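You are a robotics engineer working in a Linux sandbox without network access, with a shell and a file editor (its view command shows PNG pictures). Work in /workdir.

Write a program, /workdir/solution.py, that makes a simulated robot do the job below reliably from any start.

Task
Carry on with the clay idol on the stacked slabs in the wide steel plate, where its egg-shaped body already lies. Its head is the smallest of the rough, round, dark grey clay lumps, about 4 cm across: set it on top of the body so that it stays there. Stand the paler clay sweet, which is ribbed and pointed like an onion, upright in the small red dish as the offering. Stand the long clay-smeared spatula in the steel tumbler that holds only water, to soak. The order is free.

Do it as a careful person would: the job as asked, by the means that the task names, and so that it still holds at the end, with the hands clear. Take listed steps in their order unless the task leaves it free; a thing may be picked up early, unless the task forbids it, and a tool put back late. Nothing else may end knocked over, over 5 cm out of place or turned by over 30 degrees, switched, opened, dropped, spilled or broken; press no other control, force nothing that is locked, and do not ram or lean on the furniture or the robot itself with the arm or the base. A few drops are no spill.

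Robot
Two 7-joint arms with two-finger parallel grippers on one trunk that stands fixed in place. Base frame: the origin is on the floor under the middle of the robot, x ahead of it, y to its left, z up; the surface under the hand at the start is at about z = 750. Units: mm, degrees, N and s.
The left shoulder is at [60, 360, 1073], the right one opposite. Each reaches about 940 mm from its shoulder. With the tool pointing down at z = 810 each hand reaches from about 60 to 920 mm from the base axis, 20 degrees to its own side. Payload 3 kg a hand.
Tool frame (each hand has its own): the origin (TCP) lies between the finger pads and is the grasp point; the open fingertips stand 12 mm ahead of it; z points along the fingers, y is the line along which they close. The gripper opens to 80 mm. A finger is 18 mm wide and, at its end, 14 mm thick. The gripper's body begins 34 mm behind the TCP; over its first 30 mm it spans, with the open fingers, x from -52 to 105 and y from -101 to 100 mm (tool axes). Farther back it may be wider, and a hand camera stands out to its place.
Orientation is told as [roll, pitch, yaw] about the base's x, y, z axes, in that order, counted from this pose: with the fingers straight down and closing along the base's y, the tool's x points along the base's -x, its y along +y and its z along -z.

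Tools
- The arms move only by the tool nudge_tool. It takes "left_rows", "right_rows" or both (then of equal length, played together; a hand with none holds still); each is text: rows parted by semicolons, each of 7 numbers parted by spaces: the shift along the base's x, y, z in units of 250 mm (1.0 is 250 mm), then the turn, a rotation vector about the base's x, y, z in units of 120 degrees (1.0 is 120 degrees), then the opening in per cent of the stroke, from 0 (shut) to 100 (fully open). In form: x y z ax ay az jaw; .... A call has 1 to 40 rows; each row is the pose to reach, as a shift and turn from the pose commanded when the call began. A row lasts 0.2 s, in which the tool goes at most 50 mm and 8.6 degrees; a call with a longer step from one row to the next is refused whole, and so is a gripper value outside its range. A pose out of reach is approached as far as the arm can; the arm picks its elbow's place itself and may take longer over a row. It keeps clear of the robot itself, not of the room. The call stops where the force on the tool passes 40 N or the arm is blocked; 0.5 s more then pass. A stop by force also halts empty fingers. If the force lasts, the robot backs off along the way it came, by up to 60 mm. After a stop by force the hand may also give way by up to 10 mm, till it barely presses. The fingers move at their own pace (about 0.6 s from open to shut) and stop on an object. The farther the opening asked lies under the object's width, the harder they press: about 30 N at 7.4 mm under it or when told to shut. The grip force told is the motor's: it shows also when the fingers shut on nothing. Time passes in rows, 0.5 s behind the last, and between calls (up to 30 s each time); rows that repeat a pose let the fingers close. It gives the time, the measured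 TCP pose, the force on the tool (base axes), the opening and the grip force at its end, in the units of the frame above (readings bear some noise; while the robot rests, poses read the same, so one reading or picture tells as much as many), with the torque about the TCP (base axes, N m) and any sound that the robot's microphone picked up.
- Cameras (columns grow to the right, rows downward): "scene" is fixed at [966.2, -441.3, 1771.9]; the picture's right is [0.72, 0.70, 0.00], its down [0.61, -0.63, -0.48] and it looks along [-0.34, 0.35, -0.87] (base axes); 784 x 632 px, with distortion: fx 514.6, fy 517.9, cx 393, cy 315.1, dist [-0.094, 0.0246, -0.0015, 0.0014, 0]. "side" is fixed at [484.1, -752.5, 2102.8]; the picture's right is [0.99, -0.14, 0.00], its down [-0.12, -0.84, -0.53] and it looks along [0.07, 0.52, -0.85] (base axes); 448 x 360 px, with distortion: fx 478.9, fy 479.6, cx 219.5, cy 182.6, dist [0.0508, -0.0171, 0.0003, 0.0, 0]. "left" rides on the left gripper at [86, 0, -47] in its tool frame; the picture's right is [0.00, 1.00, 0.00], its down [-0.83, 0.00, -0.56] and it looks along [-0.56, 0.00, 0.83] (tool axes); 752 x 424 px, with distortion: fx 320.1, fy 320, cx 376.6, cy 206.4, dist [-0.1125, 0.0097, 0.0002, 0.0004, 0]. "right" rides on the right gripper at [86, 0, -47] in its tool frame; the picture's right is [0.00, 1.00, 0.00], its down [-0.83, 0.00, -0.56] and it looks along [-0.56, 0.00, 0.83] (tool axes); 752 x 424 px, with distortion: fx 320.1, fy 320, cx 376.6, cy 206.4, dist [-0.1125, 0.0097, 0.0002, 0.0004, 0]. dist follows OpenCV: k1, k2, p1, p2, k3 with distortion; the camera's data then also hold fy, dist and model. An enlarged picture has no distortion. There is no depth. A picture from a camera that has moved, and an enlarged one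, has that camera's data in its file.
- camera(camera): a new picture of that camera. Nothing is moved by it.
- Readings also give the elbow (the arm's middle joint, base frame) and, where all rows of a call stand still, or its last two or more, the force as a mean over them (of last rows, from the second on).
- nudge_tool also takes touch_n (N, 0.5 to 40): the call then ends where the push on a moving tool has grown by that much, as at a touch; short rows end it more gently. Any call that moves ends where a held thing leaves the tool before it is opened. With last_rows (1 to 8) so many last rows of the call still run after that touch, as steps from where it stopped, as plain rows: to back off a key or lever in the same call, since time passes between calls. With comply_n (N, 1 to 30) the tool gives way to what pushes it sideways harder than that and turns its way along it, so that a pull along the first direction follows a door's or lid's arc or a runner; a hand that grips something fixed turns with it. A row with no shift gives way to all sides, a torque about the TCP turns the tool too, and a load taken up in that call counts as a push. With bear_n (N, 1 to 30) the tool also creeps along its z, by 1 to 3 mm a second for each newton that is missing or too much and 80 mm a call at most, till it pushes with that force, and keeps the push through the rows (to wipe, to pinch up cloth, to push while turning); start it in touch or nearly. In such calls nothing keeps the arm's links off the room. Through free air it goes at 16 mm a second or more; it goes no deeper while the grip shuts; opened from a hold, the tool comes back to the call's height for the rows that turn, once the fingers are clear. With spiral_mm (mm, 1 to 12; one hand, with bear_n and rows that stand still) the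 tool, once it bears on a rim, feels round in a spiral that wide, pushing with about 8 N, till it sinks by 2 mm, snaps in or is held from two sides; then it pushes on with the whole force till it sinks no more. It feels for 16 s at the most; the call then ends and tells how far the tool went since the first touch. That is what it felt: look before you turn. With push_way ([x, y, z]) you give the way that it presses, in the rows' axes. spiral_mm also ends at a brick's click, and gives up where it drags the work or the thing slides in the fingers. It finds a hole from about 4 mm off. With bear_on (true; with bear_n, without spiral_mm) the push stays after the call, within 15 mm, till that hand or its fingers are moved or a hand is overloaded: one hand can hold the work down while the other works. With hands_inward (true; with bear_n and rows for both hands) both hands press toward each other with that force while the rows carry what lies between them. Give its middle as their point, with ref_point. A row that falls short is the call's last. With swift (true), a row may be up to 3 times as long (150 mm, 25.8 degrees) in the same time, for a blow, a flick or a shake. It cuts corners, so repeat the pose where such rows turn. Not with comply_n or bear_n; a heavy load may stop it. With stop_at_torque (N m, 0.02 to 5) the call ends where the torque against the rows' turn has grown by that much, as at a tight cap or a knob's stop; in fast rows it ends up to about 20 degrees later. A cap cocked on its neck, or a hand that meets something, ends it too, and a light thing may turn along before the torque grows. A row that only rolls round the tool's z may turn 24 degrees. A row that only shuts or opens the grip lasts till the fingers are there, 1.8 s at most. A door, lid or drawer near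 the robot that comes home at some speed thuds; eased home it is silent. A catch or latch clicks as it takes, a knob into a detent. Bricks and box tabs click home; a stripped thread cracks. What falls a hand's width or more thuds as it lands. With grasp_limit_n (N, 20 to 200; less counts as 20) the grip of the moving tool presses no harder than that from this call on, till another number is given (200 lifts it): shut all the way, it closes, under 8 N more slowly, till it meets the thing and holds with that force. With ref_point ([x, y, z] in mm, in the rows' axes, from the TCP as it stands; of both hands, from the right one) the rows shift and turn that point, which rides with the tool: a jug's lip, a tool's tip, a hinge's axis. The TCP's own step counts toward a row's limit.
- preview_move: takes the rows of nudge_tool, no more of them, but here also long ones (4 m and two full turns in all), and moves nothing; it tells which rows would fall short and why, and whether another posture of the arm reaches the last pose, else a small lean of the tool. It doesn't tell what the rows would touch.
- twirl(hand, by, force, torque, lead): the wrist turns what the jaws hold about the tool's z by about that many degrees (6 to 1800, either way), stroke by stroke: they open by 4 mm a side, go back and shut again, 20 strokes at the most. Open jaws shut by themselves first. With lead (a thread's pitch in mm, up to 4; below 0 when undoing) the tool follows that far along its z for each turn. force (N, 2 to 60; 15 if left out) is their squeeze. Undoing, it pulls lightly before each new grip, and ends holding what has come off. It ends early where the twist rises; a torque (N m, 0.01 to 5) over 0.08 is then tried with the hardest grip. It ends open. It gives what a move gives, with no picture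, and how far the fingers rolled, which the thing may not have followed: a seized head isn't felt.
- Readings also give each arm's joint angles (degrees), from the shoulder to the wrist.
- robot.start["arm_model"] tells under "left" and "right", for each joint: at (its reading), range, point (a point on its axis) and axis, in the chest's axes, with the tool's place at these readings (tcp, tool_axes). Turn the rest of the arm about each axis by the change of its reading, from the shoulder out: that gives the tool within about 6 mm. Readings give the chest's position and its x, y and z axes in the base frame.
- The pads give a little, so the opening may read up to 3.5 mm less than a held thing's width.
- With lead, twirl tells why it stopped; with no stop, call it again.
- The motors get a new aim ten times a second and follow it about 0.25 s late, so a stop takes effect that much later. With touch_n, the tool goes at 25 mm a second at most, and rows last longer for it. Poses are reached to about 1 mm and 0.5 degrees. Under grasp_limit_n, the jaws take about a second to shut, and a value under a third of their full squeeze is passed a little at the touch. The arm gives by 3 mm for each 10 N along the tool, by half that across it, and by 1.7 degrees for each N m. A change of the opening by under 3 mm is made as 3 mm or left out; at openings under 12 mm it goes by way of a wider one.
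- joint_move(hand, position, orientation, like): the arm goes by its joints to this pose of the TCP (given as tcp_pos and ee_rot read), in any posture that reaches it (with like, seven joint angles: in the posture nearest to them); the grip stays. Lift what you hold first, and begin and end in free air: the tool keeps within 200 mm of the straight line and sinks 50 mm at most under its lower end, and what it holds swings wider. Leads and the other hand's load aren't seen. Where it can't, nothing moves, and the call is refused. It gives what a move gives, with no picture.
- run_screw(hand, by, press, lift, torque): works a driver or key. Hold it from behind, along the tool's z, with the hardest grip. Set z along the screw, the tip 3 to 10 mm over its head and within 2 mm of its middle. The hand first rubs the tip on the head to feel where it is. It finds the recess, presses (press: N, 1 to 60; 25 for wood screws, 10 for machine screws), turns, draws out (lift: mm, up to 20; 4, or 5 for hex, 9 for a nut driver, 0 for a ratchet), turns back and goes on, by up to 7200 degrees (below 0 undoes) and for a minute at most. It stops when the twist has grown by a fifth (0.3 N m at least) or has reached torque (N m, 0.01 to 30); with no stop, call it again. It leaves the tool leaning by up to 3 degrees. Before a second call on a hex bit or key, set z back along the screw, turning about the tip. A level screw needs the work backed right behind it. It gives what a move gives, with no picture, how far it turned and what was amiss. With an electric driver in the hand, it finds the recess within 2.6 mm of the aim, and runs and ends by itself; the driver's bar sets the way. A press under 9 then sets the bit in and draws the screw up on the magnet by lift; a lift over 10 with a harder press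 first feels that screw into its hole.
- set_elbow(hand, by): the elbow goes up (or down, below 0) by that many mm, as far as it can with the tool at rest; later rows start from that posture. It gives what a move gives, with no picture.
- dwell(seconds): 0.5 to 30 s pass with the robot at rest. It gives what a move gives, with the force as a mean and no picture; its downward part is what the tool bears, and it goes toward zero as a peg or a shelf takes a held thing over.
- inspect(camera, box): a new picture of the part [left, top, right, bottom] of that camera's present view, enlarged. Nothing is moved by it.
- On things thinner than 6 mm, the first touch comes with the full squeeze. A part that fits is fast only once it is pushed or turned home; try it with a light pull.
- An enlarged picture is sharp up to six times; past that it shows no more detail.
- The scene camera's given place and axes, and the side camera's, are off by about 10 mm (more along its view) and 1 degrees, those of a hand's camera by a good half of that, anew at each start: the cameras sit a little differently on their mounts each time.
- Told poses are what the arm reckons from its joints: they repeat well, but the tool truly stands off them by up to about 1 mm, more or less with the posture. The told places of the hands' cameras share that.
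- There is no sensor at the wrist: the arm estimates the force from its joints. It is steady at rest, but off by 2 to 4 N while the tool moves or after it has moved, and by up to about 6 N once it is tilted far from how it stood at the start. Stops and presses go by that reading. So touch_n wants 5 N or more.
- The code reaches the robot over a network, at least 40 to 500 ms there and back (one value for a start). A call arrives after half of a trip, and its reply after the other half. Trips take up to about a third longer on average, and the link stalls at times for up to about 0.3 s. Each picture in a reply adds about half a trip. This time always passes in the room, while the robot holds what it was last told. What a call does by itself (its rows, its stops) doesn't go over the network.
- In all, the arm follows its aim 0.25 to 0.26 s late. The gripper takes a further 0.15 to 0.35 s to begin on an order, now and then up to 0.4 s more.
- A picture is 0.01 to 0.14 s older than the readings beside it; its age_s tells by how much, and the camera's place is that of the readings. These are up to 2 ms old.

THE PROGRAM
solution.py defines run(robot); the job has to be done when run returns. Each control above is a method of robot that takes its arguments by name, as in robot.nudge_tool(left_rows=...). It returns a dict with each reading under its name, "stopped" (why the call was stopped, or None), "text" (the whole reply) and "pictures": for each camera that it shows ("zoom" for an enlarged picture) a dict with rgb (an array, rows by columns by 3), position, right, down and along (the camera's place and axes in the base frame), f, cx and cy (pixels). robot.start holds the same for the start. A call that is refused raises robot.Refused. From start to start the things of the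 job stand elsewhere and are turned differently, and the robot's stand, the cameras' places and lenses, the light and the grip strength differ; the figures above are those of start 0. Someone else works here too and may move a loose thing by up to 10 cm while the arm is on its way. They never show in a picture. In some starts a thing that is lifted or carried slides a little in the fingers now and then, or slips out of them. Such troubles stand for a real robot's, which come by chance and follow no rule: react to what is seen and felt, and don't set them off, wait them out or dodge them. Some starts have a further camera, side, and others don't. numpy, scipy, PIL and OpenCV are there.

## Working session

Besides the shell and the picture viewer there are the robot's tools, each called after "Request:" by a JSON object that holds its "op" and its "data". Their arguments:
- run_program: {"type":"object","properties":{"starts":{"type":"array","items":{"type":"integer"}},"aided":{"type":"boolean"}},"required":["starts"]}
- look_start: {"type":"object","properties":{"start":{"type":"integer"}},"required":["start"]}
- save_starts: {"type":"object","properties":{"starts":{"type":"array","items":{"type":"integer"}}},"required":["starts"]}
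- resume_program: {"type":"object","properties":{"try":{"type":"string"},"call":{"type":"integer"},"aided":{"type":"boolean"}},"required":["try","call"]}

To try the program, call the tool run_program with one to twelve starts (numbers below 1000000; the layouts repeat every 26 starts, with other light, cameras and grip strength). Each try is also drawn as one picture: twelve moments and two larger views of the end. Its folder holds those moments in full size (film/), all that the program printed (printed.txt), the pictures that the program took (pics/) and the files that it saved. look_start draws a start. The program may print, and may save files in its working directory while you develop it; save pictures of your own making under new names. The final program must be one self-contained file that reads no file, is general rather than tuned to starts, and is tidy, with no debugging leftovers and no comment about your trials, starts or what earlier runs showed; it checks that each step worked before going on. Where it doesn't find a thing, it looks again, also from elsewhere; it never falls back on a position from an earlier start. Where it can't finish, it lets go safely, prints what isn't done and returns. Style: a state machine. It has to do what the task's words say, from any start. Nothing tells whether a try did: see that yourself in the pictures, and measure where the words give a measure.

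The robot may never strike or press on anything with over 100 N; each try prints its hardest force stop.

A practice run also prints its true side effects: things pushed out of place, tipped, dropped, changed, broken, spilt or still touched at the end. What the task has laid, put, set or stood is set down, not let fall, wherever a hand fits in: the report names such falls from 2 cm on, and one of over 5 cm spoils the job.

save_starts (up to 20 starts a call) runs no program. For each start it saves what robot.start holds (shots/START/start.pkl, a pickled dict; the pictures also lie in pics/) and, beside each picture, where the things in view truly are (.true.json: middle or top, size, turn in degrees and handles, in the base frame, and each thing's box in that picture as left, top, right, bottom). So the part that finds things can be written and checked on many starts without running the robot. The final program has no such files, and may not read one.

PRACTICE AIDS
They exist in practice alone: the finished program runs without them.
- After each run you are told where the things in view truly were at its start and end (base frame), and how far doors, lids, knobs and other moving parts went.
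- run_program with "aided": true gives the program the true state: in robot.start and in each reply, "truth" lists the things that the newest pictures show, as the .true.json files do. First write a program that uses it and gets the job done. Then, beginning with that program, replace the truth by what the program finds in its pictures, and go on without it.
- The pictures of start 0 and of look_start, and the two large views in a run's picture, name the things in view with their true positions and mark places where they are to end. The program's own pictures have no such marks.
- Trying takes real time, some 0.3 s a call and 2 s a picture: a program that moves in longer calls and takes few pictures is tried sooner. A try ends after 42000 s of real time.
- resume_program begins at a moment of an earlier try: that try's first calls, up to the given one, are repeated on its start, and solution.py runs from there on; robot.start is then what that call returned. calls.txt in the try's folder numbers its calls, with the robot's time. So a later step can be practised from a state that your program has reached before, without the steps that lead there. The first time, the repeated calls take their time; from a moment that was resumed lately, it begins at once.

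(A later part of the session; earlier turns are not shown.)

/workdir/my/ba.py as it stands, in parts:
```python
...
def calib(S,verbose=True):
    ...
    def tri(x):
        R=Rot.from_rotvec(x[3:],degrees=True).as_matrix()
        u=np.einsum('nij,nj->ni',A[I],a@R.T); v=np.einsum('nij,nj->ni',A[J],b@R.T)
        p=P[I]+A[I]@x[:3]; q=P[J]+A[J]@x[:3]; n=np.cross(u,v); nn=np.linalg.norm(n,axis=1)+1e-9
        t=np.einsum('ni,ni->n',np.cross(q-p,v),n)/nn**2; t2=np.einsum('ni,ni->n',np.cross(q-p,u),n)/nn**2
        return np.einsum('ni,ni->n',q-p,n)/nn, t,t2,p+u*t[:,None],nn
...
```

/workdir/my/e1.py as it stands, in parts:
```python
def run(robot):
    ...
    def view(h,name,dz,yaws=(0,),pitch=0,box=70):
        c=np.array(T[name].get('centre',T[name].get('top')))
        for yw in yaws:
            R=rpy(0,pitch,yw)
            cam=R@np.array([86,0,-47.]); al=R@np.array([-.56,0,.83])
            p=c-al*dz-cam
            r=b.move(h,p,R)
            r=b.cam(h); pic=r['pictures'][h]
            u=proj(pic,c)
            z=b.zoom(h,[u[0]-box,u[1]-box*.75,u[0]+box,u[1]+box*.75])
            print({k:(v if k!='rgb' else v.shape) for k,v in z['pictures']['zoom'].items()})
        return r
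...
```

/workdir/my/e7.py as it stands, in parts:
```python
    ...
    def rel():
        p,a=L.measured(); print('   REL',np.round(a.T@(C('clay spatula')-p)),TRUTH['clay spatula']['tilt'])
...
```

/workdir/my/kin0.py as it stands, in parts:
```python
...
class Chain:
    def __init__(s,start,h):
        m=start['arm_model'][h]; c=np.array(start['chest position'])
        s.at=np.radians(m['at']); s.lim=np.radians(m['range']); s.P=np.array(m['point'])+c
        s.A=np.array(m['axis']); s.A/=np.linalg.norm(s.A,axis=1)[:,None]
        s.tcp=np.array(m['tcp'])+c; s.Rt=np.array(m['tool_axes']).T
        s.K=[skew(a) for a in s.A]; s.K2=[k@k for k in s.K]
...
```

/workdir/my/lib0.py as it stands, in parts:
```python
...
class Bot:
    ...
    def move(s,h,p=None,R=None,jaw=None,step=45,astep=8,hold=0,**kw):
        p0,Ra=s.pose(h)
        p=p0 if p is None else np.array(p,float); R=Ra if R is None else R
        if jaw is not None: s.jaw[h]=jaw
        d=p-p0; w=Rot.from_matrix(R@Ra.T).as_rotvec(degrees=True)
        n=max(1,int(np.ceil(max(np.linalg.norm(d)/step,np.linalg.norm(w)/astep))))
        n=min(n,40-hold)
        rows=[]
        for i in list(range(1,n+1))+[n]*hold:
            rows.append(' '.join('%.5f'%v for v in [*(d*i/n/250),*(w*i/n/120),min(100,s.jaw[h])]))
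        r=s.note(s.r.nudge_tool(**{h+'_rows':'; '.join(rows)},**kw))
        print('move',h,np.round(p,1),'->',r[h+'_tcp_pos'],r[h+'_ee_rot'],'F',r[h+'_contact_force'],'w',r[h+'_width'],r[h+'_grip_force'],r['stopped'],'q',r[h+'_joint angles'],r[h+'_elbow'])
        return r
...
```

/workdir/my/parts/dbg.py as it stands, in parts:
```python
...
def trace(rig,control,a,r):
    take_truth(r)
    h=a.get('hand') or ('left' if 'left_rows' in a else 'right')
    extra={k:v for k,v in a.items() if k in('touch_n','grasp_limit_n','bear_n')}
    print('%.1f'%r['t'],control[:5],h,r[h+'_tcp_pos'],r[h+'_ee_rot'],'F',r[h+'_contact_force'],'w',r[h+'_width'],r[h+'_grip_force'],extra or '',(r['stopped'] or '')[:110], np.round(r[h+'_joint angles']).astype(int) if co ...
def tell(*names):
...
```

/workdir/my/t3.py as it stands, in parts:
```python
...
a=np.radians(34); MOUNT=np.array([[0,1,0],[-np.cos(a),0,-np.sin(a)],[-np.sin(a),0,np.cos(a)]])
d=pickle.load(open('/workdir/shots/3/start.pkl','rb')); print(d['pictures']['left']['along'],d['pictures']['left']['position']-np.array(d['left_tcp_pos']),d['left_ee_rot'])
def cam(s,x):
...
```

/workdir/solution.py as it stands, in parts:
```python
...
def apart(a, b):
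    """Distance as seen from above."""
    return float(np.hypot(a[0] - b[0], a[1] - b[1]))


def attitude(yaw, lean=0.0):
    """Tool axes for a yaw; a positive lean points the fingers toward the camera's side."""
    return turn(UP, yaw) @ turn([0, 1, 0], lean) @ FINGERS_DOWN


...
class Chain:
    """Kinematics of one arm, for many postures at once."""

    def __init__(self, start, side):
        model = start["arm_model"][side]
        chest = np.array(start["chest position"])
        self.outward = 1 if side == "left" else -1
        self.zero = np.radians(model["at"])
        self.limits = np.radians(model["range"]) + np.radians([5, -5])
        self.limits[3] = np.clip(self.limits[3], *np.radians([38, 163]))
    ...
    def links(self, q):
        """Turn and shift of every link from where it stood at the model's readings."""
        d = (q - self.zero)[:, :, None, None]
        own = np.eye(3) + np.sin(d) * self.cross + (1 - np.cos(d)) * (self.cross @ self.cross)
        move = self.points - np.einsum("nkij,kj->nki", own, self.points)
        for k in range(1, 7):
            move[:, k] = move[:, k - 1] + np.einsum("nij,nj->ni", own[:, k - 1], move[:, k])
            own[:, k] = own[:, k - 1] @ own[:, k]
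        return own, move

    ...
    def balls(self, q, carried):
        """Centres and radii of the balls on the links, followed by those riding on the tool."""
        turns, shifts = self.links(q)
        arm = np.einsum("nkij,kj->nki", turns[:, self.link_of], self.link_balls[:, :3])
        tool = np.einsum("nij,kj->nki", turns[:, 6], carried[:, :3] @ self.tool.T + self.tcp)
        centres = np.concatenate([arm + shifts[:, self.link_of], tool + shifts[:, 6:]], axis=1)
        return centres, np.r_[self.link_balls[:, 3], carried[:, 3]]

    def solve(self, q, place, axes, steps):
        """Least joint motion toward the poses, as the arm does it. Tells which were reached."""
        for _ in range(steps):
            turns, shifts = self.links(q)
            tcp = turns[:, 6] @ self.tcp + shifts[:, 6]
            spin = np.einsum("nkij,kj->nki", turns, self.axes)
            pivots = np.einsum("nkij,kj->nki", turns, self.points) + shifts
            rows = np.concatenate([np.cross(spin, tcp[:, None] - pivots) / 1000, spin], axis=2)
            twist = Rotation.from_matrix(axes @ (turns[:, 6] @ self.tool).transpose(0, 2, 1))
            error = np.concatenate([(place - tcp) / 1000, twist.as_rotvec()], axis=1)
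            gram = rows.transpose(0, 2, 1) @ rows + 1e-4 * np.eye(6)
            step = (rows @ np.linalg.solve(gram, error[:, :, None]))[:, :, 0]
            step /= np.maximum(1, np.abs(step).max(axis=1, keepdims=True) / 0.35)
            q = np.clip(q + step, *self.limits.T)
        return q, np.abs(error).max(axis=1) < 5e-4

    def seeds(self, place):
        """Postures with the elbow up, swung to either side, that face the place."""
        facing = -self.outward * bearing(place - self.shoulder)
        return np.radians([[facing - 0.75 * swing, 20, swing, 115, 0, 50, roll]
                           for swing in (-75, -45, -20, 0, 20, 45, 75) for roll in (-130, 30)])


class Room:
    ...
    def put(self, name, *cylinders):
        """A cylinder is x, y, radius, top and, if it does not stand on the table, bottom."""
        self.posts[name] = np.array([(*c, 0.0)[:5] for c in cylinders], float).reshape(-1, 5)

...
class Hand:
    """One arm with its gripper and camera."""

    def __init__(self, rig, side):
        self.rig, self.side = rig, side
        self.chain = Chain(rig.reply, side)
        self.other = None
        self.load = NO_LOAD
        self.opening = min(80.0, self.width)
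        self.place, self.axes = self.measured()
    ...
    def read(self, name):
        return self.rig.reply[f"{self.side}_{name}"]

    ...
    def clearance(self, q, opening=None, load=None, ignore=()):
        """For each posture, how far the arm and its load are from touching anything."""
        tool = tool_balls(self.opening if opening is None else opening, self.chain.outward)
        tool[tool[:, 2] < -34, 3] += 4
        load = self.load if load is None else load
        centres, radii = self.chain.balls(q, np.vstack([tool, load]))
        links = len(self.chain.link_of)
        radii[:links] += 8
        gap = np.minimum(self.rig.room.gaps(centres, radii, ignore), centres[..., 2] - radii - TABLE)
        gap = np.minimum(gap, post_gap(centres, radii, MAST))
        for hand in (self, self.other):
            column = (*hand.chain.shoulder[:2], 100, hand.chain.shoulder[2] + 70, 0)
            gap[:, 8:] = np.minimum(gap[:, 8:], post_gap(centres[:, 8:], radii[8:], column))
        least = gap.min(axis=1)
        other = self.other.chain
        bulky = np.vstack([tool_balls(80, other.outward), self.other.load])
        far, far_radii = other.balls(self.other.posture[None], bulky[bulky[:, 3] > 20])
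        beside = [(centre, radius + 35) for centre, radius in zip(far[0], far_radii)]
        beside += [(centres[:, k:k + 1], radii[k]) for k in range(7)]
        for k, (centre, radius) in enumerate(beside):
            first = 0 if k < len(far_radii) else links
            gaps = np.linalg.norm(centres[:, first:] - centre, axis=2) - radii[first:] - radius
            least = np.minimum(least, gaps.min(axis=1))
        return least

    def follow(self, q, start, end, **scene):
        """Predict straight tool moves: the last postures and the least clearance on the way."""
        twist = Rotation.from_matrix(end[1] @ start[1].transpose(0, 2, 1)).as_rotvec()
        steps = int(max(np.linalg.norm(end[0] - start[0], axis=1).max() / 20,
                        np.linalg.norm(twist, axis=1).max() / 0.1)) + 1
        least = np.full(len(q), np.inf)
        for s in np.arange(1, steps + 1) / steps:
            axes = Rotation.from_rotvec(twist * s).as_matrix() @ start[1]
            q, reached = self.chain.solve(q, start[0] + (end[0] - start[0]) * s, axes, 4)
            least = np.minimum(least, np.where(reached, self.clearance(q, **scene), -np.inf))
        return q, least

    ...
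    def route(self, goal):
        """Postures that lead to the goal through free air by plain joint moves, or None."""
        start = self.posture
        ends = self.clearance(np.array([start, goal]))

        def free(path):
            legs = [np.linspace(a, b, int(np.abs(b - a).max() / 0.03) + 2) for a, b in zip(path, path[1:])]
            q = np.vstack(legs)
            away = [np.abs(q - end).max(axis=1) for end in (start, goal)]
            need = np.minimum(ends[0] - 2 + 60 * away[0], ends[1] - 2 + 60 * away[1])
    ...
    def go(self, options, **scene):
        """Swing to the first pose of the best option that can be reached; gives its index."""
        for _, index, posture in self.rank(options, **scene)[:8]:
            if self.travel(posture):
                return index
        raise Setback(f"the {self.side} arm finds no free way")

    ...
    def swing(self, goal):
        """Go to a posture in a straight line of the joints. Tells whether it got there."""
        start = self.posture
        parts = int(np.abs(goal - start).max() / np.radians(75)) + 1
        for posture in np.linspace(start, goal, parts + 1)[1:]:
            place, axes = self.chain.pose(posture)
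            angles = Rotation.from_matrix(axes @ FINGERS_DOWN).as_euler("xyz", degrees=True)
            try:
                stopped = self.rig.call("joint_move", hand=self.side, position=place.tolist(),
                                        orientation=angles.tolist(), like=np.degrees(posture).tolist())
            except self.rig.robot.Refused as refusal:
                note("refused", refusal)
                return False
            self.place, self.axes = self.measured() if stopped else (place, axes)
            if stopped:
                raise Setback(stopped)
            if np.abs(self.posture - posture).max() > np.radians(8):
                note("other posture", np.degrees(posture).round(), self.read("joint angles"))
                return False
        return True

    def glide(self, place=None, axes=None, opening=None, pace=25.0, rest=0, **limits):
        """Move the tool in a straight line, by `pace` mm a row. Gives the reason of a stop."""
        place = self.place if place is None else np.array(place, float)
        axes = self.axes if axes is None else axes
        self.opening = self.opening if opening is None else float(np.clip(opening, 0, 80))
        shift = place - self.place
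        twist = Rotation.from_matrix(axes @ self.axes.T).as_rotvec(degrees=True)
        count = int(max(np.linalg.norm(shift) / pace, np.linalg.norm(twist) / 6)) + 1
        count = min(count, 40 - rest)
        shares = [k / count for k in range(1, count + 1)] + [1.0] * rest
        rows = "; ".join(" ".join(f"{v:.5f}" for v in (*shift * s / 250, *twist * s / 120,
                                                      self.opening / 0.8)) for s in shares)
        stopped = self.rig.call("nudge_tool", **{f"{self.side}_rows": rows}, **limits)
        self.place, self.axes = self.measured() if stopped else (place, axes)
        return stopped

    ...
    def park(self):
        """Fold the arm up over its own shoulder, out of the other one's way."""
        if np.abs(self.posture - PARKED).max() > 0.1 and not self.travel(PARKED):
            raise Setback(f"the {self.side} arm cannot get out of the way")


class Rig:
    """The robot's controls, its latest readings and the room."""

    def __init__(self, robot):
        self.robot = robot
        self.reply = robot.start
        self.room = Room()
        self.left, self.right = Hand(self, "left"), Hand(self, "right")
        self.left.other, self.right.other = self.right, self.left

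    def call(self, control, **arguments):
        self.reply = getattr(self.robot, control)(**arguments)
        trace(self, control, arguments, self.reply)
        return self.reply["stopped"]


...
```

```bash
cd /workdir; cp -r my/parts my/parts_old
cat > my/parts/p0_head.py <<'E'
"""Set the head on the clay idol, stand the sweet in the red dish and the spatula in the tumbler.

A state machine (Job) surveys the table with the hand cameras and then runs three errands, each as
approach, grasp, carry, set down and verify. A step that does not work out leads to a fresh look.
Lengths are in mm, angles in degrees; joint postures are in radians.
"""
from collections import Counter
from typing import NamedTuple

import cv2
import numpy as np
from scipy import ndimage
from scipy.optimize import minimize
from scipy.sparse.csgraph import dijkstra
from scipy.spatial.transform import Rotation

TABLE = 750.0
UP = np.array([0.0, 0.0, 1.0])
YAWS = range(-180, 180, 15)

FINGERS_DOWN = np.diag([-1.0, 1.0, -1.0])
LENS = np.array([86.0, 0.0, -47.0])      # the hand camera's nominal place in the tool frame
LENS_PITCH = 34.0                        # how far it looks in toward the fingers
PARKED = np.radians([5, -30, 0, 125, 0, 80, 5])
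MAST = (-166.0, 0.0, 35.0, 2000.0, 0.0)  # the robot's own mast, as a cylinder
NO_LOAD = np.zeros((0, 4))

WALL_FITTINGS = 42.0                     # sockets, plugs and leads stand out from the wall
SWING_FLOOR = TABLE + 100                # fast moves stay above all loose things
FREE_AIR = 8.0                           # clearance at the ends of a swing
WAY_CLEAR = 22.0                         # clearance on the way
TOUCH = 8.0                              # N at which a guarded move ends


class Setback(Exception):
    """A step did not work out; the state machine looks again and goes on from there."""


E
cat > my/parts/p1_kin.py <<'E'
# --------------------------------------------------------------------------- geometry

def unit(v):
    v = np.asarray(v, float)
    return v / np.linalg.norm(v, axis=-1, keepdims=True)


def turn(axis, degrees):
    return Rotation.from_rotvec(unit(axis) * degrees, degrees=True).as_matrix()


def heading(degrees):
    return np.array([np.cos(np.radians(degrees)), np.sin(np.radians(degrees)), 0.0])


def bearing(v):
    return float(np.degrees(np.arctan2(v[1], v[0])))


def tilt(v):
    """Angle between a direction and the vertical."""
    return float(np.degrees(np.arccos(np.clip(unit(v)[2], -1, 1))))


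def at(point, z):
    return np.array([point[0], point[1], z], float)


def apart(a, b):
    """Distance as seen from above."""
    return float(np.hypot(a[0] - b[0], a[1] - b[1]))


def ramp(value, zero, one):
    return np.clip((value - zero) / (one - zero), 0, 1)


def attitude(yaw, lean=0.0):
    """Tool axes for a yaw; a positive lean points the fingers toward the camera's side."""
    return turn(UP, yaw) @ turn([0, 1, 0], lean) @ FINGERS_DOWN


class Pose(NamedTuple):
    place: np.ndarray
    axes: np.ndarray = np.eye(3)

    def apply(self, points):
        return self.place + np.asarray(points, float) @ self.axes.T

    def __matmul__(self, inner):
        return Pose(self.apply(inner.place), self.axes @ inner.axes)

    def inverse(self):
        return Pose(-self.place @ self.axes, self.axes.T)

    def shifted(self, by):
        return Pose(self.place + by, self.axes)

    def yawed(self, by):
        return Pose(self.place, turn(UP, by) @ self.axes)

    def backed(self, by):
        """Drawn back along its own z."""
        return self.shifted(-by * self.axes[:, 2])

    def at_height(self, z):
        return Pose(at(self.place, z), self.axes)


def stack(poses):
    return Pose(np.array([pose.place for pose in poses]), np.array([pose.axes for pose in poses]))


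def between(start, end):
    """Stacked poses in small steps along straight lines from stacked starts to stacked ends."""
    twist = Rotation.from_matrix(end.axes @ start.axes.transpose(0, 2, 1)).as_rotvec()
    shift = end.place - start.place
    steps = int(max(np.linalg.norm(shift, axis=1).max() / 20,
                    np.linalg.norm(twist, axis=1).max() / 0.1)) + 1
    return [Pose(start.place + shift * s, Rotation.from_rotvec(twist * s).as_matrix() @ start.axes)
            for s in np.arange(1, steps + 1) / steps]


# --------------------------------------------------------------------------- arm and room models

def finger_balls(opening):
    """Balls (x, y, z, radius) in the tool frame that cover the fingers."""
    balls = []
    for side in (-1, 1):
        balls += [(x, side * (opening / 2 + 7), z, 7) for x in (-3, 3) for z in (5, -6)]
        balls += [(0, side * (opening / 2 + 15), z, 11) for z in (-19, -31)]
    return np.array(balls, float)


def gripper_balls(outward):
    """The same for the gripper's body, its camera and the flange."""
    balls = [(0, y, -72, 30) for y in np.linspace(-73, 73, 5)]
    balls += [(92, 0, -60, 21), (65, 0, -80, 13), (45, 0, -95, 13),
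              (0, 0, -125, 46), (0, 60 * outward, -128, 32)]
    for side in (-1, 1):
        balls += [(13 * side, y, -42, 8) for y in np.linspace(-93, 93, 11)]
        balls += [(-44, 13 * side, z, 8) for z in (-42, -68)]
        balls += [(97, 11 * side, -44, 10), (104, 11 * side, -60, 10), (75, 11 * side, -58, 10)]
    return np.array(balls, float) + [0, 0, 0, 4]


def fingertip_drop(axes):
    """How far the fingertips hang below the TCP."""
    return 12 * abs(axes[2, 2]) + 9 * abs(axes[2, 0])


def post_gap(centres, radii, post):
    """Distance of balls from an upright cylinder (x, y, radius, top, bottom)."""
    x, y, radius, top, bottom = post
    across = np.hypot(centres[..., 0] - x, centres[..., 1] - y) - radius
    return prism_gap(across, np.maximum(centres[..., 2] - top, bottom - centres[..., 2])) - radii


def prism_gap(across, along):
    outside = np.hypot(np.maximum(across, 0), np.maximum(along, 0))
    return outside + np.minimum(np.maximum(across, along), 0)


class Chain:
    """Kinematics of one arm, for many postures at once."""

    def __init__(self, start, side):
        model = start["arm_model"][side]
        chest = np.array(start["chest position"])
        self.outward = 1 if side == "left" else -1
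        self.zero = np.radians(model["at"])
        self.limits = np.radians(model["range"]) + np.radians([5, -5])
        self.limits[3] = np.clip(self.limits[3], *np.radians([38, 163]))
        self.points = np.array(model["point"]) + chest
        self.axes = unit(model["axis"])
        self.tool = Pose(np.array(model["tcp"]) + chest, np.array(model["tool_axes"]).T)
        self.shoulder = self.points[0]
        self.cross = np.array([np.cross(np.eye(3), axis) for axis in self.axes])
        self.link_of, self.link_balls = self._link_balls()

    def _link_balls(self):
        shoulder, upper, elbow, wrist = self.points[[1, 2, 3, 5]]
        fore = self.axes[4] * np.sign(self.axes[4] @ (wrist - elbow))
        inward = -self.outward * self.axes[5] * np.sign(self.axes[5][1])
        balls = [(2, shoulder + (upper - shoulder) * s, 70) for s in (0.5, 0.75)]
        balls += [(3, elbow + self.axes[3] * s, 68) for s in (-55, 0, 55)]
        balls += [(4, wrist - fore * s, 70) for s in (340, 280, 220)]
        balls += [(4, wrist - fore * s + inward * 80, 50) for s in (160, 110, 60)]
        balls += [(4, wrist + inward * 75, 65), (5, wrist, 65)]
        balls += [(5, self.tool.backed(s).place, 58) for s in (170, 210, 250)]
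        return np.array([b[0] for b in balls]), np.array([[*b[1], b[2]] for b in balls])

    def links(self, q):
        """Turn and shift of every link from where it stood at the model's readings."""
        d = (q - self.zero)[:, :, None, None]
        own = np.eye(3) + np.sin(d) * self.cross + (1 - np.cos(d)) * (self.cross @ self.cross)
        move = self.points - np.einsum("nkij,kj->nki", own, self.points)
        for k in range(1, 7):
            move[:, k] = move[:, k - 1] + np.einsum("nij,nj->ni", own[:, k - 1], move[:, k])
            own[:, k] = own[:, k - 1] @ own[:, k]
        return own, move

    def poses(self, q):
        turns, shifts = self.links(q)
        return Pose(turns[:, 6] @ self.tool.place + shifts[:, 6], turns[:, 6] @ self.tool.axes)

    def pose(self, posture):
        return Pose(*(part[0] for part in self.poses(posture[None])))

    def balls(self, q, carried):
        """Centres and radii of the balls on the links, followed by those riding on the tool."""
        turns, shifts = self.links(q)
        arm = np.einsum("nkij,kj->nki", turns[:, self.link_of], self.link_balls[:, :3])
        tool = self.tool.apply(carried[:, :3]) @ turns[:, 6].transpose(0, 2, 1)
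        centres = np.concatenate([arm + shifts[:, self.link_of], tool + shifts[:, 6:]], axis=1)
        return centres, np.r_[self.link_balls[:, 3], carried[:, 3]]

    def solve(self, q, goal, steps):
        """Least joint motion toward the poses, as the arm does it. Tells which were reached."""
        for _ in range(steps):
            turns, shifts = self.links(q)
            tcp = turns[:, 6] @ self.tool.place + shifts[:, 6]
            spin = np.einsum("nkij,kj->nki", turns, self.axes)
            pivots = np.einsum("nkij,kj->nki", turns, self.points) + shifts
            rows = np.concatenate([np.cross(spin, tcp[:, None] - pivots) / 1000, spin], axis=2)
            twist = Rotation.from_matrix(goal.axes @ (turns[:, 6] @ self.tool.axes).transpose(0, 2, 1))
            error = np.concatenate([(goal.place - tcp) / 1000, twist.as_rotvec()], axis=1)
            gram = rows.transpose(0, 2, 1) @ rows + 1e-4 * np.eye(6)
            step = (rows @ np.linalg.solve(gram, error[:, :, None]))[:, :, 0]
            step /= np.maximum(1, np.abs(step).max(axis=1, keepdims=True) / 0.35)
            q = np.clip(q + step, *self.limits.T)
        return q, np.abs(error).max(axis=1) < 5e-4

    def seeds(self, place):
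        """Postures with the elbow up, swung to either side, that face the place."""
        facing = -self.outward * bearing(place - self.shoulder)
        return np.radians([[facing - 0.75 * swing, 20, swing, 115, 0, 50, roll]
                           for swing in (-75, -45, -20, 0, 20, 45, 75) for roll in (-130, 30)])

    def strain(self, q):
        """A cost for postures near a joint's limit or with a twisted or locked wrist."""
        slack = np.minimum(q - self.limits[:, 0], self.limits[:, 1] - q)
        near = ramp(slack, np.radians(15), 0)
        locked = np.abs(np.sin(q[:, 4])) * np.exp(-(q[:, 5] / 0.45) ** 2)
        return 1.5 * (near ** 2).sum(axis=1) + 0.5 * locked + 0.3 * np.abs(q[:, 4])


class Room:
    """What the arms have to keep clear of: the side wall, known things and unknown clutter."""

    CLUTTER_TOP = TABLE + 75

    def __init__(self, wall):
        self.wall = wall
        self.edge = 0.0
        self.posts = {}
        self.clutter = None

    def put(self, name, cylinders):
        """A cylinder is x, y, radius, top and, if it does not stand on the table, bottom."""
        self.posts[name] = [(*cylinder, 0.0)[:5] for cylinder in cylinders]

    def drop(self, name):
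        self.posts.pop(name, None)

    def gaps(self, centres, radii, ignore=()):
        """Each ball's distance to the nearest of the known things and the wall."""
        fittings = 4 + (WALL_FITTINGS - 4) * ramp(centres[..., 2] + radii, TABLE + 100, TABLE + 230)
        gap = self.wall - fittings - centres[..., 1] - radii
        for name, posts in self.posts.items():
            if name not in ignore:
                for post in posts:
                    gap = np.minimum(gap, post_gap(centres, radii, post))
        return gap

    def clutter_gaps(self, centres, radii):
        """The same for whatever else covers the table; its height is only a guess."""
        if self.clutter is None:
            return np.full(centres.shape[:-1], np.inf)
        grid, distance = self.clutter
        return prism_gap(grid.read(distance, centres), centres[..., 2] - self.CLUTTER_TOP) - radii


E
cat > my/parts/p2_hand.py <<'E'
# --------------------------------------------------------------------------- motion

class Way(NamedTuple):
    """A pose to swing to, followed by poses that are reached in straight lines."""
    cost: float
    poses: list


class Setting(NamedTuple):
    """What a move is planned with; None stands for how things are now."""
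    opening: float = None
    load: np.ndarray = None
    ignore: tuple = ()
    beside: np.ndarray = None            # the other arm's posture


class Hand:
    """One arm with its gripper and camera."""

    def __init__(self, rig, side):
        self.rig, self.side, self.room = rig, side, rig.room
        self.chain = Chain(rig.reply, side)
        self.gripper = gripper_balls(self.chain.outward)
        self.other = None
        self.load = NO_LOAD
        self.opening = min(80.0, self.width)
        self.pose = self.measured()
        self.mount = np.zeros(4)         # the camera's shift and roll on its mount

    # readings

    def read(self, name):
        return self.rig.reply[f"{self.side}_{name}"]

    @property
    def posture(self):
        return np.radians(self.read("joint angles"))

    @property
    def width(self):
        return self.read("width")

    @property
    def squeeze(self):
        return self.read("grip_force")

    def measured(self):
        axes = Rotation.from_euler("xyz", self.read("ee_rot"), degrees=True).as_matrix()
        return Pose(np.array(self.read("tcp_pos"), float), axes @ FINGERS_DOWN)

    # planning

    def carried(self, setting=Setting()):
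        """The balls that ride on the tool."""
        opening = self.opening if setting.opening is None else setting.opening
        if len(self.load) and setting.opening is None:
            opening = self.width + 4
        return np.vstack([finger_balls(opening), self.gripper,
                          self.load if setting.load is None else setting.load])

    def body(self, posture=None):
        """Centres and radii of the balls that cover the whole arm."""
        centres, radii = self.chain.balls((self.posture if posture is None else posture)[None],
                                          self.carried())
        return centres[0], radii

    def clearance(self, q, setting=Setting(), floor=TABLE):
        """For each posture, how far the arm and its load are from touching anything."""
        centres, radii = self.chain.balls(q, self.carried(setting))
        gap = np.minimum(self.room.gaps(centres, radii, setting.ignore), centres[..., 2] - radii - floor)
        gap = np.minimum(gap, post_gap(centres, radii, MAST))
        for hand in (self, self.other):
            column = (*hand.chain.shoulder[:2], 100, hand.chain.shoulder[2] + 70, 0)
            gap[:, 8:] = np.minimum(gap[:, 8:], post_gap(centres[:, 8:], radii[8:], column))
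        for centre, radius in zip(*self.other.body(setting.beside)):
            if radius > 20:
                gap = np.minimum(gap, np.linalg.norm(centres - centre, axis=2) - radii - radius - 35)
        tool = slice(len(self.chain.link_of), None)
        for k in range(7):
            reach = np.linalg.norm(centres[:, tool] - centres[:, k:k + 1], axis=2)
            gap[:, tool] = np.minimum(gap[:, tool], reach - radii[tool] - radii[k])
        return gap.min(axis=1)

    def follow(self, q, start, end, setting):
        """Predict straight tool moves: the last postures and the least clearance on the way."""
        least = np.full(len(q), np.inf)
        for step in between(start, end):
            q, reached = self.chain.solve(q, step, 4)
            least = np.minimum(least, np.where(reached, self.clearance(q, setting), -np.inf))
        return q, least

    def crowding(self, ways, setting):
        """A cost for ways that end with the tool close to things; infinite where it would touch."""
        carried = self.carried(setting)
        ends = stack([way.poses[-1] for way in ways])
        centres = carried[:, :3] @ ends.axes.transpose(0, 2, 1) + ends.place[:, None]
        gap = self.room.gaps(centres, carried[:, 3], setting.ignore).min(axis=1)
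        clutter = self.room.clutter_gaps(centres, carried[:, 3]).min(axis=1)
        free = (gap >= 0) & ((centres[..., 2] - carried[:, 3]).min(axis=1) >= TABLE)
        return np.where(free, 3 * ramp(gap, 25, 0) ** 2 + 3 * ramp(clutter, 10, -30), np.inf)

    def rank(self, ways, setting=Setting()):
        """Yield the ways that are free, the best first, each with the posture for its first pose."""
        costs = np.array([way.cost for way in ways]) + self.crowding(ways, setting)
        order = np.argsort(costs)[:np.isfinite(costs).sum()]
        for batch in (order[k:k + 40] for k in range(0, len(order), 40)):
            seeds = [np.vstack([self.chain.seeds(ways[k].poses[0].place), self.posture]) for k in batch]
            which = np.repeat(batch, len(seeds[0]))
            first, reached = self.chain.solve(np.vstack(seeds), stack([ways[k].poses[0] for k in which]), 24)
            first, which = first[reached], which[reached]
            free = self.clearance(first, setting._replace(ignore=())) >= FREE_AIR
            first, which = first[free], which[free]
            if not len(first):
                continue
            q, strain = first, self.chain.strain(first)
            stages = [stack(poses) for poses in zip(*(ways[k].poses for k in which))]
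            for start, end in zip(stages, stages[1:]):
                q, gap = self.follow(q, start, end, setting)
                strain = np.where(gap >= 0, np.maximum(strain, self.chain.strain(q)), np.inf)
            total = costs[which] + strain + 0.15 * np.abs(first - self.posture).sum(axis=1)
            best = np.argsort(total)[:np.isfinite(total).sum()]
            for k in best[np.sort(np.unique(which[best], return_index=True)[1])]:
                yield ways[which[k]], first[k]

    def can_do(self, ways, setting=Setting()):
        return next(self.rank(ways, setting), None) is not None

    def can_glide(self, poses, setting=Setting()):
        q = self.posture[None]
        for start, end in zip([self.pose, *poses], poses):
            q, gap = self.follow(q, stack([start]), stack([end]), setting)
            if gap[0] < 0:
                return False
        return True

    def margin(self, q):
        """Clearance for swings. A load is kept over the table and away from the open tumbler."""
        gap = self.clearance(q, floor=SWING_FLOOR)
        if len(self.load):
            tcp = self.chain.poses(q).place
            gap = np.minimum(gap, tcp[:, 0] - self.room.edge - 15)
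            for x, y, radius, *_ in self.room.posts.get("tumbler", []):
                gap = np.minimum(gap, np.hypot(tcp[:, 0] - x, tcp[:, 1] - y) - radius)
        return gap

    def route(self, goal):
        """Postures that lead to the goal through free air by plain joint moves, or None."""
        ends = np.array([self.posture, goal])
        end_margins = self.margin(ends)

        def allowed(q):
            away = np.abs(q[:, None] - ends).max(axis=2)
            return self.margin(q) >= np.minimum((end_margins - 2 + 40 * away).min(axis=1), WAY_CLEAR)

        def free(a, b):
            return allowed(np.linspace(a, b, int(np.abs(b - a).max() / 0.03) + 2)).all()

        if free(*ends):
            return [goal]
        line = np.linspace(*ends, 7)
        shifts = [(0, 0, z) for z in (30, 70, 130, 220)]
        shifts += [(x, y, 30) for x in (-90, 0, 90) for y in (-70, 0, 70)]
        near = [self.chain.solve(line, self.chain.poses(line).shifted(np.array(by)), 10)[0] for by in shifts]
        dice = np.random.default_rng(0)
        far = line[dice.integers(7, size=500)] + dice.normal(0, 0.5, (500, 7))
        nodes = np.clip(np.vstack([*near, far]), *self.chain.limits.T)
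        nodes = np.vstack([ends, nodes[allowed(nodes)][:220]])
        costs = np.linalg.norm((nodes[:, None] - nodes) * [1, 1.3, 1, 1, 0.6, 0.6, 0.3], axis=2) + 0.2
        tried = set()
        for _ in range(400):
            previous = dijkstra(costs, indices=0, return_predecessors=True)[1]
            path = [1]
            while path[0] > 0:
                path.insert(0, previous[path[0]])
            if path[0] < 0:
                break
            for a, b in zip(path, path[1:]):
                if (a, b) not in tried and not free(nodes[a], nodes[b]):
                    costs[a, b] = costs[b, a] = np.inf
                    break
                tried.add((a, b))
            else:
                return nodes[path[1:]]
        return None

    # moving

    def go(self, ways, setting=Setting()):
        """Swing to the first pose of the best way that can be reached, and give that way."""
        for _, (way, posture) in zip(range(6), self.rank(ways, setting)):
            if self.travel(posture):
                return way
        raise Setback(f"the {self.side} arm finds no free way")

    def travel(self, goal):
        for _ in range(3):
            path = self.route(goal)
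            if path is None:
                return False
            if all(self.swing(posture) for posture in path):
                return True
        return False

    def swing(self, goal):
        """Go to a posture in a straight line of the joints. Tells whether it got there."""
        start = self.posture
        parts = int(np.abs(goal - start).max() / np.radians(75)) + 1
        for posture in np.linspace(start, goal, parts + 1)[1:]:
            pose = self.chain.pose(posture)
            angles = Rotation.from_matrix(pose.axes @ FINGERS_DOWN).as_euler("xyz", degrees=True)
            try:
                stopped = self.rig.call("joint_move", hand=self.side, position=pose.place.tolist(),
                                        orientation=angles.tolist(), like=np.degrees(posture).tolist())
            except self.rig.robot.Refused:
                return False
            self.pose = self.measured() if stopped else pose
            if stopped:
                raise Setback(stopped)
            if np.linalg.norm(self.body()[0] - self.body(posture)[0], axis=1).max() > 45:
                return False
        return True

    def glide(self, pose=None, opening=None, pace=25.0, rest=0, **limits):
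        """Move the tool in a straight line, by `pace` mm a row. Gives the reason of a stop."""
        pose = self.pose if pose is None else pose
        self.opening = self.opening if opening is None else float(np.clip(opening, 0, 80))
        shift = pose.place - self.pose.place
        twist = Rotation.from_matrix(pose.axes @ self.pose.axes.T).as_rotvec(degrees=True)
        count = min(int(max(np.linalg.norm(shift) / pace, np.linalg.norm(twist) / 6)) + 1, 40 - rest)
        shares = [k / count for k in range(1, count + 1)] + [1.0] * rest
        rows = [(*shift * s / 250, *twist * s / 120, self.opening / 0.8) for s in shares]
        text = "; ".join(" ".join(f"{value:.5f}" for value in row) for row in rows)
        stopped = self.rig.call("nudge_tool", **{f"{self.side}_rows": text}, **limits)
        self.pose = self.measured() if stopped else pose
        return stopped

    def move(self, pose, **options):
        """A straight move that has to reach its end."""
        stopped = self.glide(pose, **options)
        if stopped:
            raise Setback(stopped)

    def creep(self, pose):
        """The same among things: slowly, and only as far as nothing is touched."""
        self.move(pose, pace=5, touch_n=TOUCH)

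    def park(self):
        """Fold the arm up over its own shoulder, out of the other one's way."""
        if np.abs(self.posture - PARKED).max() > 0.3 and not self.travel(PARKED):
            raise Setback(f"the {self.side} arm cannot get out of the way")

    # seeing

    def look(self):
        return self.view("camera", self.side)

    def zoom(self, view, point, radius):
        """An enlarged picture of what lies within a radius of the point."""
        half = radius * view.scale(point) * np.array([1.77, 1.0])
        size = np.array(view.rgb.shape[1::-1])
        half *= min(1.0, (size / 2 / half).min())
        middle = np.clip(view.pixels(point), half, size - half)
        box = [int(value) for value in (*middle - half, *middle + half)]
        return self.view("inspect", "zoom", box=box)

    def view(self, control, key, **arguments):
        self.rig.call(control, camera=self.side, **arguments)
        tool = self.measured()
        own = finger_balls(self.width) + [0, 0, 0, 3]
        own = np.vstack([own, self.load])
        blockers = np.vstack([np.c_[tool.apply(own[:, :3]), own[:, 3]], np.c_[self.other.body()]])
        view = View(self.rig.reply["pictures"][key], tool, self.width, blockers)
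        view.seat(self.mount)
        return view


class Rig:
    """The robot's controls, its latest readings and the room."""

    def __init__(self, robot):
        self.robot = robot
        self.reply = robot.start
        self.room = Room(wall=max(self.reply["left_tcp_pos"][1], self.reply["left_elbow"][1]) + 170)
        self.left, self.right = Hand(self, "left"), Hand(self, "right")
        self.left.other, self.right.other = self.right, self.left
        self.hands = (self.left, self.right)

    def call(self, control, **arguments):
        self.reply = getattr(self.robot, control)(**arguments)
        return self.reply["stopped"]

    def nearest_first(self, point):
        return sorted(self.hands, key=lambda hand: apart(hand.chain.shoulder, point))


E
python - <<'E'
import json
print(open('/workdir/runs/009_start4/pics/004_zoom.json').read())
print(open('/workdir/runs/009_start4/pics/003_left.json').read())
E
head -12 runs/009_start4/calls.txt | cut -c1-220; grep -n "zoom\|inspect" my/e1.py | head
```

```text
{"position": [371.0, 230.3, 1180.8], "right": [-0.0014, 1.0, 0.0003], "down": [0.9873, 0.0013, 0.1589], "along": [0.1589, 0.0005, -0.9873], "f": 1587.6, "cx": 1562.2, "cy": 384.9, "age_s": 0.027}
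{"position": [371.1, 230.3, 1180.7], "right": [-0.0014, 1.0, 0.0003], "down": [0.9873, 0.0014, 0.1588], "along": [0.1588, 0.0005, -0.9873], "f": 320.1, "cx": 376.6, "cy": 206.4, "fy": 320.0, "dist": [-0.1125, 0.0097, 0.0002, 0.0004, 0], "model": "radial", "age_s": 0.055}
1 1.5 s joint_move
2 3.1 s joint_move
3 3.3 s camera
4 3.6 s inspect
5 4.0 s inspect
6 4.3 s camera
7 4.6 s inspect
8 6.2 s joint_move
9 7.5 s nudge_tool
10 13.5 s joint_move
11 13.7 s camera
12 14.1 s inspect
14:            z=b.zoom(h,[u[0]-box,u[1]-box*.75,u[0]+box,u[1]+box*.75])
15:            print({k:(v if k!='rgb' else v.shape) for k,v in z['pictures']['zoom'].items()})
27:    b.zoom('scene',[u[0]-100,u[1]-80,u[0]+100,u[1]+80])
30:    b.zoom('side',[u[0]-80,u[1]-60,u[0]+80,u[1]+60])
```

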